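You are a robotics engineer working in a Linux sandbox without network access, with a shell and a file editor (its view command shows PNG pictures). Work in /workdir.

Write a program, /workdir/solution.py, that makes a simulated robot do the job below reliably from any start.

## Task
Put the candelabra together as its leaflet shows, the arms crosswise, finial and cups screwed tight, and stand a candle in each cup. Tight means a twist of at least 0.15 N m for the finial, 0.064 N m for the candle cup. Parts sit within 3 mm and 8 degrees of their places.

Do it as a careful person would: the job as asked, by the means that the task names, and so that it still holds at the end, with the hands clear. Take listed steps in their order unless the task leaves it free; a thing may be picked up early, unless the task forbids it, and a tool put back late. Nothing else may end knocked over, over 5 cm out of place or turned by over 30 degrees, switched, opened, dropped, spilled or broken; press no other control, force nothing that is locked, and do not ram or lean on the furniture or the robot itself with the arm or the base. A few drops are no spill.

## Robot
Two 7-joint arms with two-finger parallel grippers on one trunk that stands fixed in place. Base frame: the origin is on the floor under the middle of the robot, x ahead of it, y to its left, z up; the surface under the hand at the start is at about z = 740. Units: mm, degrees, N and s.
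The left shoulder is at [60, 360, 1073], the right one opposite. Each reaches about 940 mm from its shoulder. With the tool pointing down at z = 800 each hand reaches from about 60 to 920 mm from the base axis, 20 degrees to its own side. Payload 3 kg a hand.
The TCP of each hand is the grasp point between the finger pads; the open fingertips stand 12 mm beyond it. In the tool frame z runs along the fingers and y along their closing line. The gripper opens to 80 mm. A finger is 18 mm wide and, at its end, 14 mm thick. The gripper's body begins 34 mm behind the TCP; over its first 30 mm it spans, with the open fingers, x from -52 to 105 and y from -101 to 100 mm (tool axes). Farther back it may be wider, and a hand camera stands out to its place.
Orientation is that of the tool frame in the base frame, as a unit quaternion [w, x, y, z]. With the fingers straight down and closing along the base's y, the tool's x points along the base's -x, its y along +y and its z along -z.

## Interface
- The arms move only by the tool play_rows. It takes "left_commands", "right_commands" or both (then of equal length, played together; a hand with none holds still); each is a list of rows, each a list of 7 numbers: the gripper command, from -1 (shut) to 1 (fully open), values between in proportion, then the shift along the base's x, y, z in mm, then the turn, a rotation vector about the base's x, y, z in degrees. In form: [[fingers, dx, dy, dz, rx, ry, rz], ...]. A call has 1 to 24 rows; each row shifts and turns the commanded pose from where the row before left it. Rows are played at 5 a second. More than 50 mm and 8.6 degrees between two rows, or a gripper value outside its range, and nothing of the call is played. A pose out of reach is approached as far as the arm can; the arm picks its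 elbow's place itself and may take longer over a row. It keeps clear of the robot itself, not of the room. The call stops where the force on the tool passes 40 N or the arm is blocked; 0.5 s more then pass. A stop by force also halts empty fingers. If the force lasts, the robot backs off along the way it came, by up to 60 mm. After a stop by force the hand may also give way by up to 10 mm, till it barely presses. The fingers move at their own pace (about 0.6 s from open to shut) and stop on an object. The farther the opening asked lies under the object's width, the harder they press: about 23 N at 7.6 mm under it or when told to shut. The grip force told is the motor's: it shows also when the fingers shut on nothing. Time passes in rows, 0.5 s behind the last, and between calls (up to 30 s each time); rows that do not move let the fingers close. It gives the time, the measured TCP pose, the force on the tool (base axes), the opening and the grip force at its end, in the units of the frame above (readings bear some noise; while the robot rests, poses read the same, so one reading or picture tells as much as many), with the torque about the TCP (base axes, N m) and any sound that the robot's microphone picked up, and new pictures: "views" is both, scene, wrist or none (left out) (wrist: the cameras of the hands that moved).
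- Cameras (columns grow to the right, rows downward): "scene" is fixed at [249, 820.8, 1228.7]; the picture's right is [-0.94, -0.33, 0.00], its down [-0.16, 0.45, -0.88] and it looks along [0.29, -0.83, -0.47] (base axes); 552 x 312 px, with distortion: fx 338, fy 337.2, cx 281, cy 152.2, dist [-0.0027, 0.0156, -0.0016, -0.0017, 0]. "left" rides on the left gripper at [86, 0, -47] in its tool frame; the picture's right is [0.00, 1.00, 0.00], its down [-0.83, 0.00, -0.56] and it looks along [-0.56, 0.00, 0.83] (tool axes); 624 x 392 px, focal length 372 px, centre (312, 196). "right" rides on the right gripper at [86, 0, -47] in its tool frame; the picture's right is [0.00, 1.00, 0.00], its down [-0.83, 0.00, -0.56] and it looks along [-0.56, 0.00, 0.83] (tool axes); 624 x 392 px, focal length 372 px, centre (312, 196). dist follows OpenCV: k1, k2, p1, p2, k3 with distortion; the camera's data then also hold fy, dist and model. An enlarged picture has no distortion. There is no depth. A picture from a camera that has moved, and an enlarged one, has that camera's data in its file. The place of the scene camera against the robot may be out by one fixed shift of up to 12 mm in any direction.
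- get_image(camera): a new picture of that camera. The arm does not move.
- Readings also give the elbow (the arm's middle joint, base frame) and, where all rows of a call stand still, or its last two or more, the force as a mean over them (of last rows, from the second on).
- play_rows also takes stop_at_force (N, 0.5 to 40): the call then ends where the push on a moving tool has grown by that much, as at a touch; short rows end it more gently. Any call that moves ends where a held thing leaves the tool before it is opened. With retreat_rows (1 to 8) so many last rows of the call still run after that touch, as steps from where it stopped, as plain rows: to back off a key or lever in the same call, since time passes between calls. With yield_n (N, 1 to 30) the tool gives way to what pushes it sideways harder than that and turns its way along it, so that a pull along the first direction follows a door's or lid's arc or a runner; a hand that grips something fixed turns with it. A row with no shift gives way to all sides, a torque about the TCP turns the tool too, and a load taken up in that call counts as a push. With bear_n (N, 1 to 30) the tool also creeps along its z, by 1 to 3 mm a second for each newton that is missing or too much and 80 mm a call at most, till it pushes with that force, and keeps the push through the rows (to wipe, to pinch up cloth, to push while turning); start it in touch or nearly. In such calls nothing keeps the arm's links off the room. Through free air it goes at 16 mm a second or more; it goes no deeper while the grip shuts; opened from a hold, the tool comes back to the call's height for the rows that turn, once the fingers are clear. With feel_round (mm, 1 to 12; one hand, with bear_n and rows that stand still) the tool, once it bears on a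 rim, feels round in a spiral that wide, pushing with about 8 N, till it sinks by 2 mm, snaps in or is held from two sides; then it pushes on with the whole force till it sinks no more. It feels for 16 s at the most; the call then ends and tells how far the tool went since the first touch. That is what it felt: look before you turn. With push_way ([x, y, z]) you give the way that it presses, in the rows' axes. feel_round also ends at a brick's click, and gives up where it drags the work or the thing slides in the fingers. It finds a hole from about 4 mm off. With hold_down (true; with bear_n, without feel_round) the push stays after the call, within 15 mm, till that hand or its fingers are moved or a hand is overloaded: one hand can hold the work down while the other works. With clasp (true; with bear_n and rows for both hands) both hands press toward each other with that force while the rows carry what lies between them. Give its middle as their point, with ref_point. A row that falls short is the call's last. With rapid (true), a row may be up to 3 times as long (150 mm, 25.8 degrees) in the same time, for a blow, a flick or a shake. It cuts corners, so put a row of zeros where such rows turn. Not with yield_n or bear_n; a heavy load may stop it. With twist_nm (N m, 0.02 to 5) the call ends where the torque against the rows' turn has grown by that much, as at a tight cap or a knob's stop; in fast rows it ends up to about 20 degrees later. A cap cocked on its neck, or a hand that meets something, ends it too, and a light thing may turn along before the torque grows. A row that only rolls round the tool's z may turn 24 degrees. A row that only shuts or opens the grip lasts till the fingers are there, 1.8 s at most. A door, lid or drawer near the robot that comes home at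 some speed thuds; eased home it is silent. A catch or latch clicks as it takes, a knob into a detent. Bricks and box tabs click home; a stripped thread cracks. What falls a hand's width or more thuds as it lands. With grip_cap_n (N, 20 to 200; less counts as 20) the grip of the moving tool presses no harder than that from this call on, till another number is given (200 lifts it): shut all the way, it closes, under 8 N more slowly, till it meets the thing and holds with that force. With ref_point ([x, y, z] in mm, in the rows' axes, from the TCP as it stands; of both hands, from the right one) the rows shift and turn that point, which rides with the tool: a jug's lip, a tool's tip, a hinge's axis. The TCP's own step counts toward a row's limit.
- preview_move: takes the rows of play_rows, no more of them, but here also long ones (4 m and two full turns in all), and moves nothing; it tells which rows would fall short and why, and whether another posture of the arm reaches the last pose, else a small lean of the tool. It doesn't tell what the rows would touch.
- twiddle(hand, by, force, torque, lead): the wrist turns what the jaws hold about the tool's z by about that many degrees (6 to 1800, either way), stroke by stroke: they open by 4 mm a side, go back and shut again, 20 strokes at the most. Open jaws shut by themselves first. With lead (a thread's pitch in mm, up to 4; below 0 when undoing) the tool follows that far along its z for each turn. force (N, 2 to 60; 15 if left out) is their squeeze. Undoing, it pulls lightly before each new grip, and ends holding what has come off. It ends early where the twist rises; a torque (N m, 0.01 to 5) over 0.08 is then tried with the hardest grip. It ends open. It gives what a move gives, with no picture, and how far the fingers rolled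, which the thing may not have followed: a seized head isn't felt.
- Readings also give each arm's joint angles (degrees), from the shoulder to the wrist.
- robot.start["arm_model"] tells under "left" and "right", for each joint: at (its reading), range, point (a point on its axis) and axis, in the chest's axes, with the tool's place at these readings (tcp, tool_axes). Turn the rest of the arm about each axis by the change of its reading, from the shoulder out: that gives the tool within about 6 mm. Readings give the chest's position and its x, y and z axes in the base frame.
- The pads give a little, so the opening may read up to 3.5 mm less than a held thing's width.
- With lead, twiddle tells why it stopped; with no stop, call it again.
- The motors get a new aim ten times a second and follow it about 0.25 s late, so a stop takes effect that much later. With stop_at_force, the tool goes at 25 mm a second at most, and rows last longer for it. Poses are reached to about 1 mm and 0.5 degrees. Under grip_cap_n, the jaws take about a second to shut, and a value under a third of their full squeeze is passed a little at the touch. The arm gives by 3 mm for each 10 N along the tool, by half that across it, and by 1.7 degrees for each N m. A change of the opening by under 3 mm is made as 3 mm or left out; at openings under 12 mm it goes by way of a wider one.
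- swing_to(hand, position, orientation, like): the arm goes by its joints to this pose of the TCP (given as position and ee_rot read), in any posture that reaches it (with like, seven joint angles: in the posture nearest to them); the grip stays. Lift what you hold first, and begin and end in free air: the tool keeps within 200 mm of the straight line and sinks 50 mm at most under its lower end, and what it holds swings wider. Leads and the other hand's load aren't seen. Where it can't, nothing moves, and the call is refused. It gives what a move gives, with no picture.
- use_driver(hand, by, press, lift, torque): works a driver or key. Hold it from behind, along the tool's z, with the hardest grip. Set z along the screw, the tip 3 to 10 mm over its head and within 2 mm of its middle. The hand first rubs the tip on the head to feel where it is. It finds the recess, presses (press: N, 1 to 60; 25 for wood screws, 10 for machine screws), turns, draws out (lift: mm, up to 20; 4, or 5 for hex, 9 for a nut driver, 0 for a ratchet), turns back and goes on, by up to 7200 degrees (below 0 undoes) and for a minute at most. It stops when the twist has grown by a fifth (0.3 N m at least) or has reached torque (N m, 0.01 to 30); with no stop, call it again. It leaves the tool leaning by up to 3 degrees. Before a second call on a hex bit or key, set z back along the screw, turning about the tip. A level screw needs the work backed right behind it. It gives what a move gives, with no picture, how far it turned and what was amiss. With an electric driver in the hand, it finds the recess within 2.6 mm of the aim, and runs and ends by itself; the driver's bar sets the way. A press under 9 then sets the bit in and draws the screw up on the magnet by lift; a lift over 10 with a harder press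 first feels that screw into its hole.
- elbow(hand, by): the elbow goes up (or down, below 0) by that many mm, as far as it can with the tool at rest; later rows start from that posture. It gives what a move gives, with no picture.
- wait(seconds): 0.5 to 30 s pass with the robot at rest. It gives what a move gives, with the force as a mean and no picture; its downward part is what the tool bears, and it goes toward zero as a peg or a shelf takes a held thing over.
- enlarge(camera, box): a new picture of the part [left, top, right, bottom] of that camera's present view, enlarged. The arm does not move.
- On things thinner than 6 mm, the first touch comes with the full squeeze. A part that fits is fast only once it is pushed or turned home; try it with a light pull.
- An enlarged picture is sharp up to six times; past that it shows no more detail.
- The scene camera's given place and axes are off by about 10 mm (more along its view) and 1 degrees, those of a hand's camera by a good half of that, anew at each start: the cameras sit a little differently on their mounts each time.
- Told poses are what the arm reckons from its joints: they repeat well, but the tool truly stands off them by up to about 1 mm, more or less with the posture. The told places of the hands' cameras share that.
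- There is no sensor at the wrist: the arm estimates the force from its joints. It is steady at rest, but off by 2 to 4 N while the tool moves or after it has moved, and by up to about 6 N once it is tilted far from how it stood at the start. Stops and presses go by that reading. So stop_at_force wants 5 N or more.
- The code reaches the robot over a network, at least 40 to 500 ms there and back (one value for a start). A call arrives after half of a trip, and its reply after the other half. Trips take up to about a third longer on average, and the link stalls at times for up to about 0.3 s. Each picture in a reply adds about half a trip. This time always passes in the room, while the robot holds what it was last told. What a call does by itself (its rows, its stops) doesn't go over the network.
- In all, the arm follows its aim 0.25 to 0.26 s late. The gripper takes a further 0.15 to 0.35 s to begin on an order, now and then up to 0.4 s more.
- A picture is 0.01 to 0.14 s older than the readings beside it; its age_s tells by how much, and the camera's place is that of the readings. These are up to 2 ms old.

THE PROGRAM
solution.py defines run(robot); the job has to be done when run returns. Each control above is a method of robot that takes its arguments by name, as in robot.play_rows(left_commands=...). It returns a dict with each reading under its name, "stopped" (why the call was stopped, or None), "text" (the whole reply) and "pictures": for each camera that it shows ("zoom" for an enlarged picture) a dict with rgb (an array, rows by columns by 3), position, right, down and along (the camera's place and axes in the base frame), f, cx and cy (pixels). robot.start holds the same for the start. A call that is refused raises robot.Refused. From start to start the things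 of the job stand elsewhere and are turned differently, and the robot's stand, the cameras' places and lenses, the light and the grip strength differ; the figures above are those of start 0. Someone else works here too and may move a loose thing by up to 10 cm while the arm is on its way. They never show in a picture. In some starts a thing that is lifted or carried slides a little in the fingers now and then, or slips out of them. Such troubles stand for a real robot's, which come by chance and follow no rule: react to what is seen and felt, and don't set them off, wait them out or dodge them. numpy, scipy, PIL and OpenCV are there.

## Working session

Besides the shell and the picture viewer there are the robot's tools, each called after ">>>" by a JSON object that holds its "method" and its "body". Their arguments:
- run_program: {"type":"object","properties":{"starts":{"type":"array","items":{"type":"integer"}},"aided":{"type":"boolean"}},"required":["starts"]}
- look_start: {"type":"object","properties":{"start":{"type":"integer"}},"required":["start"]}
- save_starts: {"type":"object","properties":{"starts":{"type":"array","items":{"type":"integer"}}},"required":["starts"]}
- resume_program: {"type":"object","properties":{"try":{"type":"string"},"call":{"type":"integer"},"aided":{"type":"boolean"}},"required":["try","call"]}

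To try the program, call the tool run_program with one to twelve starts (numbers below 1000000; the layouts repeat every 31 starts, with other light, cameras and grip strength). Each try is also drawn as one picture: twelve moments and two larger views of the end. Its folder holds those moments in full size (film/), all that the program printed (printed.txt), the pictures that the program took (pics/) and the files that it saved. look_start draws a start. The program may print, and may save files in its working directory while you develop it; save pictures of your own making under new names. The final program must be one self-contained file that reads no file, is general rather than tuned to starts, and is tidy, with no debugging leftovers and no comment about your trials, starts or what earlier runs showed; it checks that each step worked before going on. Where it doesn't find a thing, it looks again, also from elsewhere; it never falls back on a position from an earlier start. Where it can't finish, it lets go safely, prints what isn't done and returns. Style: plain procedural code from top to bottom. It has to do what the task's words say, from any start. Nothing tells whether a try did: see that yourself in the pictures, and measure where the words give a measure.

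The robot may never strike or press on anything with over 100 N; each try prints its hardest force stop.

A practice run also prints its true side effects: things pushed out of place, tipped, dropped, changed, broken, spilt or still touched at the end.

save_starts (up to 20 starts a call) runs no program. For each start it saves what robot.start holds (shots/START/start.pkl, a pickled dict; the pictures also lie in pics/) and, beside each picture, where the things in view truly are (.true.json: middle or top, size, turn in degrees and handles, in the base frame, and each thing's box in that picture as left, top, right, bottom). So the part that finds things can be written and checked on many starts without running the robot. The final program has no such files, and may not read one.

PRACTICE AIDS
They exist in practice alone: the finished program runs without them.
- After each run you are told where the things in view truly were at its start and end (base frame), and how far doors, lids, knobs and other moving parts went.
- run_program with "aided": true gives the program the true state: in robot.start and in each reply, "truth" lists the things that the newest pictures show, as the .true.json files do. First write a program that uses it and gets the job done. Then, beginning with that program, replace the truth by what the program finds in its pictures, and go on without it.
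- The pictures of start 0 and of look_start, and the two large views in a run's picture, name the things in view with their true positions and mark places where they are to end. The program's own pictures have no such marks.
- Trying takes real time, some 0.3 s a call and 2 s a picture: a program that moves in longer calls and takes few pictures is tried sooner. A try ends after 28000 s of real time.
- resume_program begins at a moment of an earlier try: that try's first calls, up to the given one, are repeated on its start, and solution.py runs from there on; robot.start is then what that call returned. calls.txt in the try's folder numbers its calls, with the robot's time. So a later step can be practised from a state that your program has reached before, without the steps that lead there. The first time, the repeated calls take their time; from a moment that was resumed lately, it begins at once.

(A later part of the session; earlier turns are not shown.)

```bash
cd /workdir; cat src/f_plan.py
```

```text
# ---------------------------------------------------------------- keeping clear
# The hand is a set of spheres (x, y, z, radius). What it could hit is a set of upright prisms
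# (x, y, angle, half length, half width, rounding, top).

def spheres(radius, xs, ys, zs):
    points = block(xs, ys, zs)
    return np.column_stack([points, np.full(len(points), radius)])


BODY = np.vstack([spheres(10, (-14, 0, 14), np.linspace(-91, 91, 15), (-44,)),
                  spheres(27, (0,), np.linspace(-74, 74, 7), (-70,)),
                  spheres(10, (-14, 14), (-92, 92), (-62, -80)),
                  spheres(12, (0,), (-90, -65, 65, 90), (-104,)),
                  spheres(6, (-46, -34), (-13, 0, 13), (-53, -81)),
                  spheres(5, (94,), (-10, 0, 10), (-56,)), spheres(18, (91,), (0,), (-69,)),
                  spheres(5, (104,), (-10, 10), (-71,)), spheres(10, (65,), (0,), (-82,)),
                  spheres(24, (-47,), (-47,), (-122,)), spheres(48, (0,), (0,), (-140, -175, -210, -250))])
WRIST_RADII = (62, 55, 62)


def arm_spheres(hand, poses, opening, load=None):
    """The spheres of fingers, hand, wrist and a held thing (its kind and its pose in the tool) for each pose."""
    local = [spheres(4, (-5, 5), (side * (opening / 2 + 4), side * (opening / 2 + thick - 4)), (z,))
             for side in (-1, 1) for z, thick in ((8, 14), (-2, 15), (-12, 19), (-22, 25), (-30, 26))] + [BODY]
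    if load is not None:
        corners = CORNERS["foot" if load[0] == "post" else load[0]][::5]
        points = apply(load[1], np.vstack([corners, corners * [0.55, 0.55, 1]]))
        local.append(np.column_stack([points, np.ones(len(points))]))
    local = np.vstack(local)
    centres = np.einsum("nij,sj->nsi", poses[:, :3, :3], local[:, :3]) + poses[:, None, :3, 3]
    return np.concatenate([centres, posture(hand, poses)[2][:, :3]], 1), np.concatenate([local[:, 3], WRIST_RADII])


def prisms_of(kind, pose):
    if kind == "leaflet":
        pieces = [block((0.46 * low, 195), (-212, 212), (low + 14,)) for low in range(0, 266, 14)]
    else:
        pieces = SHAPE[kind]
    rows = []
    for piece in pieces:
        points = apply(pose, piece).astype(np.float32)
        centre, radius = cv2.minEnclosingCircle(points[:, :2].copy())
        box_centre, (length, width), angle = cv2.minAreaRect(points[:, :2].copy())
        if np.pi * radius ** 2 < length * width:
            rows.append((*centre, 0, 0, 0, radius, points[:, 2].max()))
        else:
            rows.append((*box_centre, angle, length / 2, width / 2, 0, points[:, 2].max()))
    return rows


def obstacles(without=(), planned=()):
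    """The wall at the table's right, whatever stands beyond its left edge, and the things on it."""
    table = state["table"]
    rows = [(600, table["right"] - 496, 0, 900, 500, 0, 3000), (1150, table["left"] + 520, 0, 400, 500, 0, 1300),
            (600, table["left"] + 520, 0, 900, 500, 0, TABLE + 20)]
    skipped = [id(thing) for thing in [*without, *state["held"].values()]]
    skipped += [id(thing) for thing in things_of("foot") if id(thing.get("on")) in skipped]
    for thing in [*state["things"], *planned]:
        if id(thing) not in skipped:
            rows += prisms_of(thing["kind"], thing["pose"])
    return np.array(rows, float)


def side_gaps(points, prisms):
    """The level distance from each point to each prism."""
    dx, dy = points[..., 0, None] - prisms[:, 0], points[..., 1, None] - prisms[:, 1]
    cos, sin = np.cos(np.radians(prisms[:, 2])), np.sin(np.radians(prisms[:, 2]))
    along = np.maximum(np.abs(dx * cos + dy * sin) - prisms[:, 3], 0)
    across = np.maximum(np.abs(dy * cos - dx * sin) - prisms[:, 4], 0)
    return np.maximum(np.hypot(along, across) - prisms[:, 5], 0)


def near(prisms, pose):
    return prisms[side_gaps(pose[:3, 3], prisms) < (170 if pose[2, 2] < -0.99 else 450)]


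def clearance(hand, poses, opening, prisms):
    """For each tool pose, how far hand and wrist stay from the prisms and the table, up to 12."""
    result = []
    for pose, centres, radii in ((pose, *arm_spheres(hand, pose[None], opening)) for pose in poses):
        close = near(prisms, pose)
        gaps = np.hypot(side_gaps(centres[0], close), np.maximum(centres[0, :, 2, None] - close[:, 6], 0))
        floor = centres[0, :, 2] - TABLE + np.where(radii == 4, 10.5, 4.0)
        result.append(min(np.min(np.minimum(gaps.min(1, initial=99), floor) - radii), 12.0))
    return np.array(result)


def lowest_heights(hand, poses, opening, load, prisms, margin):
    """For each tool pose, the least height at which it keeps the margin from everything, and from a stray part."""
    centres, radii = arm_spheres(hand, poses, opening, load)
    heights = []
    for pose, points in zip(poses, centres):
        close = near(prisms, pose)
        room = (radii[:, None] + margin) ** 2 - side_gaps(points, close) ** 2
        lifts = np.where(room > 0, close[:, 6] + np.sqrt(np.abs(room)) - points[:, 2, None], -np.inf)
        heights.append(pose[2, 3] + max(lifts.max(initial=-np.inf), np.max(TABLE + HEIGHT["candle"] + margin + radii - points[:, 2])))
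    return np.array(heights)


def held_load(hand):
    thing = state["held"].get(hand)
    return thing and (thing["kind"], thing["grip"])


def route(hand, start, goal, opening, load, limit=1.25):
    """Tool poses from start to goal that rise over what is in the way, or None."""
    prisms = obstacles()
    margin = 18.0
    while margin > 3 and lowest_heights(hand, np.array([start, goal]), opening, load, prisms, margin).max() > 1250:
        margin -= 3
    half_way = (start[:3, 3] + goal[:3, 3]) / 2
    best_cost, best = np.inf, None
    for via in (None, half_way, start[:3, 3], goal[:3, 3], [560, 230 * SIDE[hand], half_way[2]], [600, 0, half_way[2]]):
        stops = [start, goal] if via is None else [start, make_pose(via, start[:3, :3]), make_pose(via, goal[:3, :3]), goal]
        poses = np.array([start] + [pose for a, b in zip(stops, stops[1:]) for pose in between(hand, a, b, 16, 4)])
        heights = np.maximum(lowest_heights(hand, poses, opening, load, prisms, margin), min(start[2, 3], goal[2, 3]))
        heights = ndimage.maximum_filter1d(heights, 3, mode="nearest")
        steps = np.arange(len(poses))
        tops = np.concatenate([heights, [start[2, 3], goal[2, 3]]])
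        heights = np.max(tops - 12.0 * np.abs(steps[:, None] - np.concatenate([steps, steps[[0, -1]]])), 1)
        poses[:, 2, 3] = np.minimum(np.maximum.accumulate(heights), np.maximum.accumulate(heights[::-1])[::-1])
        rise, effort = heights.max() - max(start[2, 3], goal[2, 3]), strain(hand, poses).max()
        cost = rise + 2 * len(poses) + 1000 * max(effort - 1.1, 0)
        if heights.max() < 1200 and effort < limit and cost < best_cost:
            best_cost, best = cost, poses
            if rise < 130 and effort < 1.1:
                break
    if best is None:
        return None
    path = list(best[2:-1:2]) + [best[-1]]
    if best[0][2, 3] > start[2, 3] + 1:
        path = between(hand, start, best[0]) + [best[0]] + path
    if best[-1][2, 3] > goal[2, 3] + 1:
        path = path + [best[-1]] + between(hand, best[-1], goal)
    return path


def travel(hand, goal, opening=None):
    """Takes the tool to the goal, after the other hand has gone out of the way."""
    for other in HANDS:
        if other != hand and goal is not PARK[hand] and not np.allclose(state["aim"][other], PARK[other], atol=5):
            travel(other, PARK[other], 80)
    opening = state["opening"][hand] if opening is None else opening
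    path = route(hand, state["aim"][hand], goal, max(opening, reading(hand, "grip_width")), held_load(hand), 2.5)
    if path is None:
        raise Setback(f"the {hand} hand finds no free way")
    state["opening"][hand] = opening
    follow(hand, path + [goal] * (path[-1] is not goal and not np.allclose(path[-1], goal)))


def lifted_clear(hand, pose, opening, margin=15.0):
    """The tool pose, raised as far as it takes to stand free."""
    height = lowest_heights(hand, pose[None], opening, held_load(hand), obstacles(), margin)[0]
    return shifted(pose, UP * max(height - pose[2, 3], 0))


# ---------------------------------------------------------------- choosing grasps and places

# For each kind: the width that the fingers take, and the TCP's height on its axis when it is
# taken from above and when it is taken at a slant or lying.
GRASP = {"post": (10, 115, 115), "bell cover": (27, 39, 35), "long arm": (28, 14, 14), "bead": (38, 25, 20),
         "short arm": (28, 14, 14), "collar": (31, 13.5, 13.5), "finial": (26.6, 32, 28.5), "cup": (44, 35, 29),
         "candle": (36, 37, 31)}
SEAT = {"bell cover": 20, "long arm": 56, "bead": 70, "short arm": 106, "collar": 120, "finial": 132}
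CUP_FLOOR = 17.0


def things_of(kind):
    return [thing for thing in state["things"] if thing["kind"] == kind]


def loose_things():
    return [thing for thing in state["things"] if not thing["fixed"]]


def finished(site):
    """The whole candelabra on a foot that stands at site, in the order of building."""
    parts = [("foot", site), ("post", site)]
    parts += [(kind, site @ make_pose(UP * seat, turn(UP * 90 * (kind == "short arm")))) for kind, seat in SEAT.items()]
    cups = [pose @ make_pose([end * SPAN[kind], 0, DISH_TOP]) for kind, pose in parts if kind in SPAN for end in (1, -1)]
    parts += [("cup", pose) for pose in cups] + [("candle", shifted(pose, UP * CUP_FLOOR)) for pose in cups]
    return [{"kind": kind, "pose": pose} for kind, pose in parts]


def footprint(kind, pose):
    """Centres of discs that cover a thing from above, and their radius."""
    if kind in SPAN:
        return apply(pose, block(np.linspace(-1, 1, 5) * SPAN[kind], (0,), (0,))), 22.0
    return middle(kind, pose)[None], RADIUS["foot" if kind == "post" else kind] + 8.0 * (tilt(pose) > 45)


def in_the_way(site):
    """The loose things that would be hard to take once the parts before them stand at site."""
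    prisms, crowding = [], []
    for part in finished(site):
        prisms += prisms_of(part["kind"], part["pose"])
        for thing in things_of(part["kind"]):
            centres, radius = footprint(thing["kind"], thing["pose"])
            gaps = side_gaps(centres, np.array(prisms)) - radius
            tall = np.array(prisms)[:, 6] > TABLE + 45
            if part["kind"] in SEAT:
                tall[-len(SHAPE[part["kind"]]):] = False
            middle_gap = gaps[len(gaps) // 2, tall].min(initial=99)
            if not thing["fixed"] and (gaps[:, :1].min() < 12 or gaps[:, tall].min(initial=99) < 12 or middle_gap < 55):
                crowding += [] if among(thing, crowding) else [thing]
    return crowding


def choose_site():
    """Where the foot is to stand: in reach of both hands, with as little shifting of things as may be."""
    post = things_of("post")[0]["pose"]
    here = make_pose(post[:3, 3], turn(UP * wrap(heading(post[:3, 0]), 90)))
    leaflet = np.array([row for thing in things_of("leaflet") for row in prisms_of("leaflet", thing["pose"])]).reshape(-1, 7)
    choices = []
    for site in [here] + [make_pose([x, y, TABLE]) for x in range(490, 641, 30) for y in range(-120, 121, 30)]:
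        studs = np.array([part["pose"][:3, 3] for part in finished(site) if part["kind"] == "cup"])
        tools = np.array([make_pose(stud + UP * rise, tool_axes(0)) for stud in studs for rise in (35, 130)])
        handy = max(strain(hand, tools).max() for hand in HANDS) < 0.4 and abs(site[1, 3]) < 130
        if handy and side_gaps(studs, leaflet).min(initial=999) > 90 and on_table(site[:3, 3], 80):
            distance = np.linalg.norm(site[:3, 3] - post[:3, 3])
            choices.append((1.5 * (site is not here) + len(in_the_way(site)) + distance / 400, site))
    return min(choices, key=lambda choice: choice[0], default=(0, here))[1]


def grasp_poses(thing, pitches):
    """Tool poses that take the thing by its sides, each with a measure of how awkward it is."""
    kind, pose = thing["kind"], thing["pose"]
    upright, lying = tilt(pose) < 20, 20 <= tilt(pose) < 160
    if kind in SPAN:
        yaws = [(heading(pose[:3, 0]) + flip + skew, abs(skew) / 7) for flip in (0, 180) for skew in (-28, -14, 0, 14, 28)]
    elif kind == "post":
        yaws = [(heading(pose[:3, 0]) + flip, 0) for flip in range(0, 360, 90)]
    elif lying:
        yaws = [(heading(pose[:3, 2]) + flip, 0) for flip in (0, 180)]
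    else:
        yaws = [(yaw, 0) for yaw in range(0, 360, 10)]
    result = []
    for pitch in pitches:
        point = apply(pose, UP * GRASP[kind][1 if upright and pitch == 0 else 2])
        point[2] = max(point[2], TABLE + 1.5 + 12 * np.cos(np.radians(pitch)) + 9 * np.sin(np.radians(abs(pitch))))
        result += [(make_pose(point, tool_axes(yaw, pitch)), cost + abs(pitch) / 5) for yaw, cost in yaws]
        if upright and kind in ("cup", "candle") and abs(pitch) == 45:
            point = apply(pose, UP * GRASP[kind][1])
            result += [(make_pose(point - 9.5 * np.sign(pitch) * way(yaw), tool_axes(yaw, pitch)), 25) for yaw, _ in yaws]
    return result


def alike(pose, other):
    return np.linalg.norm(pose[:3, 3] - other[:3, 3]) < 4 and np.abs(pose[:3, :3] - other[:3, :3]).max() < 0.2


def good_grasps(thing, pitches, hands=HANDS):
    """The grasps that are in reach and clear, the best first, as (hand, tool pose, opening)."""
    prisms, ranked = obstacles(), []
    poses, costs = map(np.array, zip(*grasp_poses(thing, pitches)))
    for hand in hands:
        present = tool_angles(hand, state["aim"][hand])[0]
        efforts = np.maximum(strain(hand, poses), strain(hand, np.array([backed(pose, HOVER) for pose in poses])))
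        for pose, cost, effort in zip(poses, costs, efforts):
            if effort > 1 or any(alike(pose, failed) for failed in state["failed"]):
                continue
            cost += 4 * effort + abs(tool_angles(hand, pose)[0] - present) / 120
            cost += np.linalg.norm(pose[:3, 3] - state["aim"][hand][:3, 3]) / 400 - SIDE[hand] * pose[1, 3] / 200
            for spare in (24, 12):
                opening = GRASP[thing["kind"]][0] + spare
                clear = clearance(hand, [pose, backed(pose, 25), backed(pose, HOVER)], opening, prisms).min()
                if clear > 3:
                    ranked.append((cost - clear, hand, pose, opening))
                if clear > 6:
                    break
    return [entry[1:] for entry in sorted(ranked, key=lambda entry: entry[0])]


HOVER = 60.0


def righting(thing, grasp):
    """The turn that stands a thing up in this grasp, or lays it down if it is on its head."""
    axis = thing["pose"][:3, 2]
    if tilt(thing["pose"]) > 160:
        return turn(90 * unit(np.cross(grasp[:3, 2], -UP)))
    return turn(unit(np.cross(axis, UP)) * tilt(thing["pose"]))


def set_down_pose(hand, thing, grasp, opening, rotation, site):
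    """The best pose for the thing on the table, turned by rotation and about the vertical, or None.

    The foot goes to the site; anything else goes where it is easy to take while the site is built on.
    """
    kind, grip = thing["kind"], inverse(grasp) @ thing["pose"]
    start = middle(kind, thing["pose"])
    if kind == "post":
        prisms, spots = obstacles([thing]), site[None, :3, 3]
        yaws = heading(site[:3, 0]) - heading(thing["pose"][:3, 0]) + np.arange(0, 360, 90)
    else:
        prisms, spots = obstacles([thing], finished(site)), block(range(380, 721, 20), range(-480, 481, 20), (0,))
        spots, yaws = spots[[on_table(spot, 70) for spot in spots]], range(0, 360, 30)
    tall = prisms[:, 6] > TABLE + 52
    choices = []
    for yaw in yaws:
        axes = turn(UP * yaw) @ rotation @ thing["pose"][:3, :3]
        poses = np.repeat(grounded(kind, make_pose(-axes[:, 2] * HEIGHT[kind] / 2, axes))[None], len(spots), 0)
        centres, radius = footprint(kind, poses[0])
        poses[:, :2, 3] += spots[:, :2]
        tools = poses @ inverse(grip)
        gaps = side_gaps(centres + spots[:, None], prisms).min(1) - radius
        room = np.minimum(np.min(gaps - 35 * tall, 1), 35)
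        if tilt(poses[0]) > 45:
            nexts = np.array([make_pose([*spot[:2], TABLE + 17], tool_axes(heading(axes[:, 2]) + 180, 30)) for spot in spots])
        else:
            upright = tool_axes(tool_yaw(tools[0]))
            nexts = np.array([make_pose([*spot[:2], TABLE + GRASP[kind][1]], upright) for spot in spots])
        raised = tools + make_pose(UP * 70) - np.eye(4)
        effort = np.max([strain(hand, group) for group in (tools, raised, nexts)], 0)
        cost = 4 * effort - room / 3 + np.linalg.norm((spots - start)[:, :2], axis=1) / 60 + abs(wrap(yaw)) / 90
        inside = np.min(centres[:, 0]) + spots[:, 0] > state["table"]["front"] + 40
        usable = (effort < 0.9) & ((kind == "post") | (room > 10) & inside)
        choices += zip(cost[usable], poses[usable], tools[usable], nexts[usable])
    for _, pose, tool, following in sorted(choices, key=lambda choice: choice[0])[:600]:
        checked = np.array([tool, backed(tool, HOVER), following, backed(following, HOVER)])
        if strain(hand, checked).max() < 1 and clearance(hand, checked, opening, prisms).min() > 7:
            if route(hand, shifted(grasp, UP * 30), shifted(tool, UP * 62), opening, (kind, grip)) is not None:
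                return pose
    return None


def plan_shift(thing, site):
    """How to bring a thing to a better place, upright if one move can do it: (hand, grasp, opening, pose)."""
    grasps = good_grasps(thing, (0, 15, 30, 38, 45, -15, -30, -38, -45, -52, -60))
    for stand_up in (True, False):
        for hand, grasp, opening in grasps:
            rotation = righting(thing, grasp) if stand_up else np.eye(3)
            if (rotation @ grasp[:3, 2])[2] < -0.45:
                pose = set_down_pose(hand, thing, grasp, opening, rotation, site)
                if pose is not None and (tilt(pose) < 160):
                    return hand, grasp, opening, pose
    return None


def plan_drag(thing):
    """How to slide an arm by a stud, or a lying thing by its ends, to where it can be taken: (hand, grasp, width, step)."""
    kind, pose = thing["kind"], thing["pose"]
    if kind in SPAN:
        width, points, yaws = 6.0, apply(pose, block((-SPAN[kind], SPAN[kind]), (0,), (28.5,))), range(0, 360, 15)
    elif 45 < tilt(pose) < 135:
        width, points, yaws = HEIGHT[kind], [middle(kind, pose)], heading(pose[:3, 2]) + np.array([90, 270])
    else:
        return None
    prisms = obstacles([thing])
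    low = obstacles([thing] + [part for part in state["things"] if part.get("on") and part["kind"] != "foot"])
    grasps = [make_pose(point, tool_axes(yaw)) for point in points for yaw in yaws]
    centres, radius = footprint(kind, pose)
    for step in (length * way(angle) for length in (35, 60, 100) for angle in range(0, 360, 30)):
        swept = centres + step * np.linspace(0.5, 1, 4)[:, None, None]
        thing["pose"] = shifted(pose, step)
        helps = side_gaps(swept, low).min() > radius and on_table(swept[-1].mean(0), 40) and good_grasps(thing, (0, 30, -30))
        thing["pose"] = pose
        choices = []
        for hand, grasp in ((hand, grasp) for hand in HANDS for grasp in grasps) if helps else ():
            poses = np.array([backed(shifted(grasp, step * share), back) for share in (0, 0.5, 1) for back in (0, HOVER)])
            effort = strain(hand, poses).max()
            clear = clearance(hand, poses, width + 12, prisms).min() if effort < 1 else 0
            if clear > 5:
                choices.append((4 * effort - clear, hand, grasp))
        if choices:
            return *min(choices, key=lambda choice: choice[0])[1:], width, step
    return None
```

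```bash
cd /workdir; cat src/e_find.py src/g_track.py
```

```text
# ---------------------------------------------------------------- finding things

LEAST_SUPPORT = {"brass": 0.55, "dark": 0.45, "wax": 0.38}


def from_above(view, image, xs, ys, z):
    """An image laid onto the plane at height z, rows along x; NaN where that is not shown."""
    grid = np.stack([*np.meshgrid(xs, ys, indexing="ij"), np.full((len(xs), len(ys)), z)], -1)
    pixels = project(view, camera_pose(view), grid)
    shown = np.all((pixels > 0) & (pixels < np.subtract(image.shape[1::-1], 1)), -1)
    flat = sample(image, pixels)
    flat[~shown | (sample(view["hidden"], pixels) > 0)] = np.nan
    return flat


def find_room(views):
    """Notes the table's edges, where it meets the bluer wall and floor, and the leaflet."""
    xs, ys = np.arange(200.0, 1100.0, 4), np.arange(-800.0, 800.0, 4)
    views = [masked(view) for view in views]
    layers = np.ma.masked_invalid([from_above(view, view["rgb"], xs, ys, TABLE) for view in views])
    top = np.ma.median(layers, axis=0)
    light = np.ma.log(top.mean(2) + 5)
    plain = (np.ma.where((brassiness(top) > -0.06) & (light > 3.4), 1.0, -1.0)).filled(0)
    across = np.cumsum(plain[(xs > 400) & (xs < 740)].sum(0))
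    along = np.cumsum(plain[:, np.abs(ys) < 350].sum(1)[xs < 500][::-1])
    state["table"] = {"right": ys[np.argmin(across)], "left": ys[np.argmax(across)],
                      "front": xs[xs < 500][::-1][np.argmax(along)]}
    white = (light > np.ma.median(light) + 0.25).filled(False).astype(float)
    band = ndimage.uniform_filter(white, (6, 105))
    rise = (np.roll(band, -3, 0) - np.roll(band, 3, 0)) * (np.abs(ys) < 300)
    row, column = np.unravel_index(np.argmax(rise[10:-10]), rise[10:-10].shape)
    if rise[row + 10, column] > 0.4:
        pose = make_pose([xs[row + 10], ys[column], TABLE])
        state["things"].append({"kind": "leaflet", "fixed": True,
                                "pose": fit(views, "leaflet", pose, table_slack("leaflet", pose), 12)[0]})


def on_table(spot, margin=0.0):
    table = state["table"]
    for thing in state["things"]:
        if thing["kind"] == "leaflet":
            depth, across, _ = apply(inverse(thing["pose"]), [*spot[:2], TABLE])
            if depth > -margin - 10 and abs(across) < 220 + margin:
                return False
    return table["front"] + margin < spot[0] < 1050 - margin and table["right"] + margin < spot[1] < table["left"] - margin


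def rests(kind, yaw, upset):
    """The ways a thing may rest, as (yaw, lean); all but the finial stand upright unless upset."""
    leans = TILTS.get(kind, (0,)) if upset or kind == "finial" else (0,)
    return [(yaw + step, lean) for lean in leans for step in (range(0, 360, 45) if 0 < lean < 180 else (0,))]


def brass_guesses(view, kinds, upset):
    """For each patch of brass, the kinds and poses whose silhouettes cover it best."""
    shown = view["hidden"] == 0
    smooth = cv2.GaussianBlur(view["rgb"], (0, 0), 0.8)
    brass = brassiness(smooth) > np.where(smooth[..., 0] > 190, 0.13, 0.24)
    labels, _ = ndimage.label(ndimage.binary_fill_holes(cv2.morphologyEx(brass.astype(np.uint8), cv2.MORPH_CLOSE, np.ones((3, 3)))) & shown)
    guesses = []
    for label in np.flatnonzero(np.bincount(labels.ravel())[1:] > 90) + 1:
        patch = labels == label
        spots = ground_point(view, np.argwhere(patch)[:, ::-1], TABLE + 14)[:, :2]
        centre = spots.mean(0)
        if not on_table(centre, -20):
            continue
        spread, axes = np.linalg.eigh(np.cov(spots.T))
        tried = []
        for kind in kinds:
            if (kind in SPAN) != (spread[1] > 36 ** 2):
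                continue
            for yaw, lean in rests(kind, heading(axes[:, 1]), upset):
                pose = resting(kind, centre, yaw, lean)
                for _ in range(2):
                    cover = (draw(view, SHAPE[kind], pose) > 0) & shown
                    overlap = np.count_nonzero(cover & patch) / np.count_nonzero(cover | patch)
                    if overlap < 0.2:
                        break
                    pose = shifted(pose, [*centre - ground_point(view, np.argwhere(cover)[:, ::-1], TABLE + 14)[:, :2].mean(0), 0])
                tried.append((overlap, kind, pose))
        tried.sort(key=lambda entry: -entry[0])
        guesses += [(kind, pose) for overlap, kind, pose in tried[:3] if overlap > max(0.5, tried[0][0] - 0.08)]
    return guesses


def plain_guesses(view, kind, upset):
    """Places that are lighter (for wax) or darker than their surroundings at the thing's size."""
    step = 8.0 if kind == "foot" else 3.0
    xs, ys = np.arange(240.0, 1040.0, step), np.arange(-720.0, 640.0, step)
    light = np.log(view["rgb"].mean(2) + 8) * (1 if kind == "candle" else -1)
    light[brassiness(view["rgb"]) > 0.24] = np.nan
    flat = from_above(view, light, xs, ys, TABLE + {"foot": 14, "bead": 20, "candle": 40}[kind])
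    known = np.isfinite(flat).astype(np.float32)
    flat = np.nan_to_num(flat)

    def blurred(size):
        weight = cv2.GaussianBlur(known, (0, 0), size / step)
        return cv2.GaussianBlur(flat, (0, 0), size / step) / (weight + 1e-4), weight

    (inner, weight), (outer, _) = blurred(0.55 * RADIUS[kind]), blurred(1.2 * RADIUS[kind])
    contrast = (inner - outer) * (weight > 0.4)
    peaks = np.argwhere((contrast > 0.05) & (contrast == ndimage.maximum_filter(contrast, int(1.6 * RADIUS[kind] / step))))
    spots = [(xs[i], ys[j]) for i, j in sorted(peaks, key=lambda peak: -contrast[tuple(peak)]) if on_table((xs[i], ys[j]))]
    return [(kind, resting(kind, spot, yaw, lean)) for spot in spots[:COUNT[kind] + 4]
            for yaw, lean in rests(kind, 0, upset) if yaw < 180]


def same_place(kind, pose, other_kind, other_pose):
    limit = 30 if kind in SPAN or other_kind in SPAN else 0.75 * (RADIUS[kind] + RADIUS[other_kind])
    return np.linalg.norm((middle(kind, pose) - middle(other_kind, other_pose))[:2]) < limit


def agreement(views, kind, pose, reach):
    """How well the views, each fitted by itself, bear a thing out; also the best of those fits."""
    fits = [fit([view], kind, pose, table_slack(kind, pose), reach) for view in views if in_sight(view, kind, pose)]
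    votes = [shown * (support - LEAST_SUPPORT[MATERIAL.get(kind, "brass")]) for _, support, shown in fits]
    return (sum(votes), fits[np.argmax(votes)][0]) if fits else (0.0, pose)


def search(views, wanted, upset):
    """Looks for things that are not known yet; wanted tells how many of each kind. Returns those found."""
    views = [masked(view) for view in views]
    sightings = []
    for view in views:
        guesses = brass_guesses(view, [kind for kind in wanted if kind not in MATERIAL], upset)
        guesses += [guess for kind in wanted if kind in MATERIAL for guess in plain_guesses(view, kind, upset)]
        for kind, pose in guesses:
            pose, support, shown = fit([view], kind, pose, table_slack(kind, pose), 14 if kind == "foot" else 9)
            if support > LEAST_SUPPORT[MATERIAL.get(kind, "brass")] and shown > 0.4:
                sightings.append((support * shown, kind, pose))
    candidates = []
    for _, kind, pose in sorted(sightings, key=lambda entry: -entry[0]):
        if not any(other == kind and same_place(kind, pose, other, at) and angle_between(pose[:3, 2], at[:3, 2]) < 25
                   for _, at, other in candidates):
            candidates.append((*agreement(views, kind, pose, 3 + state["doubt"]), kind))
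    found = []
    for score, pose, kind in sorted(candidates, key=lambda entry: -entry[0]):
        taken = any(same_place(kind, pose, thing["kind"], thing["pose"]) for thing in found + state["things"]
                    if thing["kind"] != "leaflet")
        if score > 0.1 and not taken and sum(thing["kind"] == kind for thing in found) < wanted[kind]:
            found.append({"kind": kind, "pose": pose, "fixed": False, "score": score})
    return found


# ---------------------------------------------------------------- keeping track of things

def riders(thing):
    """All that sits on a thing, directly or not."""
    return [rider for other in state["things"] if other.get("on") is thing for rider in (other, *riders(other))]


def update(thing, pose):
    """Notes a thing's new pose; what sits on it goes along."""
    change = pose @ inverse(thing["pose"])
    for other in (thing, *riders(thing)):
        moved = change @ other["pose"]
        other["pose"] = make_pose(moved[:3, 3], Rotation.from_matrix(moved[:3, :3]).as_matrix())


def forget(thing):
    state["things"] = [other for other in state["things"] if not among(other, (thing, *riders(thing)))]


def lose(thing):
    """Notes that a thing has to be looked for."""
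    if thing["kind"] == "post":
        thing["lost"] = True
    elif not thing["fixed"]:
        forget(thing)


def best_fit(views, thing, guesses, slack, reaches=(6, 20)):
    """The best fit of a thing with the brass on it, from the guesses; None if the pictures don't bear it out."""
    group = [thing] + [rider for rider in riders(thing) if rider["kind"] not in MATERIAL]
    extra = [apply(inverse(thing["pose"]) @ rider["pose"], piece) for rider in group[1:] for piece in SHAPE[rider["kind"]]]
    views = [masked(view, *group) for view in views]
    least, best = LEAST_SUPPORT[MATERIAL.get(thing["kind"], "brass")], (None, 0.0)
    for reach, guess in ((reach, guess) for reach in reaches for guess in guesses):
        pose, support, _ = fit(views, thing["kind"], guess, slack, reach, extra)
        state["top"] = support
        if support > max(least, best[1] + 0.03):
            best = pose, support
    trace("   fit", thing["kind"], best[1] or state["top"], "none" if best[0] is None else best[0][:3, 3] - thing["pose"][:3, 3], best[0])
    return best[0]


def confirm(views, thing, slack):
    """Fits a thing anew where it should be. Tells whether it is there."""
    pose = best_fit(views, thing, [thing["pose"]], slack)
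    if pose is not None:
        if slack[2] is None and 45 < tilt(pose) < 150:
            pose = resting(thing["kind"], middle(thing["kind"], pose), heading(pose[:3, 2]), tilt(pose))
        update(thing, pose)
    return pose is not None


def confirm_stack(views):
    """Fits the post with all that is on it, and each arm within its play."""
    post = things_of("post")[0]
    arms = [rider for rider in riders(post) if rider["kind"] in SPAN]
    clamped = any(rider["kind"] == "finial" for rider in riders(post))
    if not confirm(views, post, [5, 5, None, 0, 0, 8 * clamped]):
        lose(post)
        raise Setback("the foot is not where it was")
    for arm in arms:
        confirm(views, arm, [0, 0, 0, 0, 0, 3])
    if arms:
        confirm(views, post, [2, 2, None, 0, 0, 0])


def confirm_grip(views, thing):
    """Fits how the held thing lies between the fingers. Returns how far it has slid since the last look."""
    seen = things_of("foot")[0] if thing["kind"] == "post" else thing
    tool = make_pose(0, views[-1]["tool"][:3, :3])
    views = [dict(masked(view, seen), tool=tool) for view in views]
    spin, start = 3 * (thing["kind"] in SPAN), tool @ thing["grip"]
    slid = [fit(views, seen["kind"], shifted(start, -UP * drop), [0.15, 0.15, 5, 0, 0, spin], 6)[:2] for drop in range(0, 21, 5)]
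    pose, support = max(slid, key=lambda result: result[1] - 0.01 * abs(result[0][2, 3] - start[2, 3]))
    turned, better, _ = fit(views, seen["kind"], pose, [5, 5, 5, 6, 6, spin], 20)
    trace("   grip", thing["kind"], [round(s[1], 2) for s in slid], pose[:3, 3] - start[:3, 3], "free", better, turned[:3, 3] - start[:3, 3], tilt(turned))
    if better > support + 0.2:
        pose, support = turned, better
    if support < 0.4:
        return 0.0
    thing["grip"] = inverse(tool) @ pose
    return np.linalg.norm(pose[:3, 3] - start[:3, 3])


def missing():
    counts = {kind: count - len(things_of(kind)) for kind, count in COUNT.items()}
    return {kind: count for kind, count in counts.items() if count > 0}


def find_post(views):
    """Finds the foot, and from there the post with whatever is on it, however it is turned."""
    if not things_of("post"):
        post = {"kind": "post", "pose": things_of("foot")[0]["pose"], "fixed": True}
        things_of("foot")[0].update(on=post, fixed=True)
        state["things"].append(post)
    post = things_of("post")[0]
    known, spots = state["things"], [post["pose"][:3, 3]]
    if post.get("lost"):
        state["things"] = [thing for thing in known if not among(thing, (post, *riders(post)))]
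        bare = [masked(view) for view in views]
        state["things"] = known
        fits = [fit(bare, kind, pose, table_slack(kind, pose), 14) for view in bare for kind, pose in plain_guesses(view, "foot", False)]
        spots += [pose[:3, 3] for pose, _, _ in sorted(fits, key=lambda result: -result[1] * result[2])[:3]]
    guesses = [make_pose(spot, turn(UP * yaw) @ post["pose"][:3, :3]) for spot in spots
               for yaw in sorted(range(-90, 90, 15) if len(riders(post)) > 2 else range(-45, 45, 15), key=abs)]
    views = [view for view in views if any(in_sight(view, "post", make_pose(spot)) for spot in spots)]
    pose = best_fit(views, post, guesses, [3, 3, None, 0, 0, 15], (6,)) if views else None
    if pose is not None:
        update(post, pose)
    post["lost"] = pose is None and post.get("lost", False)


SURVEY = [(440, 420, 0, -15), (620, 340, 0, 0), (640, 90, 0, 0), (620, 220, -90, 0), (440, 90, 0, -12), (450, 300, -90, 0)]
SECOND_SURVEY = [(560, 330, 25, 0), (680, 400, -35, 0), (560, 120, 45, 0), (450, 200, 50, 0), (470, 20, -130, 0)]


def survey_views(stations):
    views = []
    for hand in HANDS:
        for x, y, yaw, pitch in stations:
            goal = make_pose([x, y * SIDE[hand], 1080], tool_axes(yaw * SIDE[hand], pitch))
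            if "table" in state:
                travel(hand, goal)
            else:
                glide(hand, goal, 40)
            views.append(look(hand))
        glide(hand, PARK[hand], 40)
    return views


def survey():
    """Finds the table, the leaflet and the parts, and with their help how the cameras sit."""
    for hand in HANDS:
        glide(hand, shifted(state["aim"][hand], UP * (1080 - state["aim"][hand][2, 3])), 40)
        glide(hand, make_pose(PARK[hand][:3, 3], tool_axes(0)), 40)
    views = survey_views(SURVEY)
    for reach in (14, 4):
        state["things"] = []
        find_room(views)
        state["things"] += search(views, COUNT, False)
        if loose_things():
            calibrate(views, loose_things(), reach)
            state["doubt"] = 1.5
    if missing():
        views += survey_views(SECOND_SURVEY)
        state["things"] += search(views, missing(), True)
    if not things_of("foot"):
        raise Setback("the foot is not found")
    find_post(views)
    trace("surveyed", missing())


def review(views):
    """Checks the things that the views show, and looks for those that are not where they were."""
    if things_of("post")[0].get("lost"):
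        find_post(views)
    for thing in loose_things():
        seen = [masked(view, thing) for view in views if in_sight(view, thing["kind"], thing["pose"])]
        if seen and not among(thing, state["held"].values()) and agreement(seen, thing["kind"], thing["pose"], 4)[0] < -0.1:
            trace("   gone", thing["kind"], thing["pose"])
            forget(thing)
    if missing():
        found = search(views, missing(), True)
        trace("   found", *[item for thing in found for item in (thing["kind"], thing["pose"], thing["score"])], missing())
        state["things"] += found


def look_around(hand):
    """Looks over the table round the hand, and then over all of it, till every part is accounted for."""
    centre = np.clip(state["aim"][hand][:3, 3], [380, -420, 1040], [640, 420, 1040])
    views = []
    for back, yaw in ((50, 0), (0, -70 * SIDE[hand])):
        goal = make_pose(centre - back * way(0), tool_axes(yaw))
        if strain(hand, goal[None])[0] < 1:
            travel(hand, goal)
            views.append(look(hand))
    review(views)
    for stations in (SURVEY, SECOND_SURVEY):
        if missing() or things_of("post")[0].get("lost"):
            views += survey_views(stations)
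            review(views)


def align_cameras():
    """Turns each hand on the spot above the post, which shows just where its axis runs in its camera."""
    post = things_of("post")[0]
    views = []
    for hand in HANDS:
        for yaw in (50, -10, -70, -130):
            travel(hand, make_pose(post["pose"][:3, 3] + UP * 200, tool_axes(yaw * SIDE[hand])), 80)
            views.append(look(hand))
        if not confirm(views[-4:], post, [5, 5, None, 0, 0, 15]):
            lose(post)
            raise Setback("the foot is not where it was")
        calibrate(views[-4:], [post], 4, 0.3, 0.001)
    post["pose"] = make_pose(post["pose"][:3, 3], turn(UP * wrap(heading(post["pose"][:3, 0]), 90)))
    things_of("foot")[0]["pose"] = post["pose"]
```

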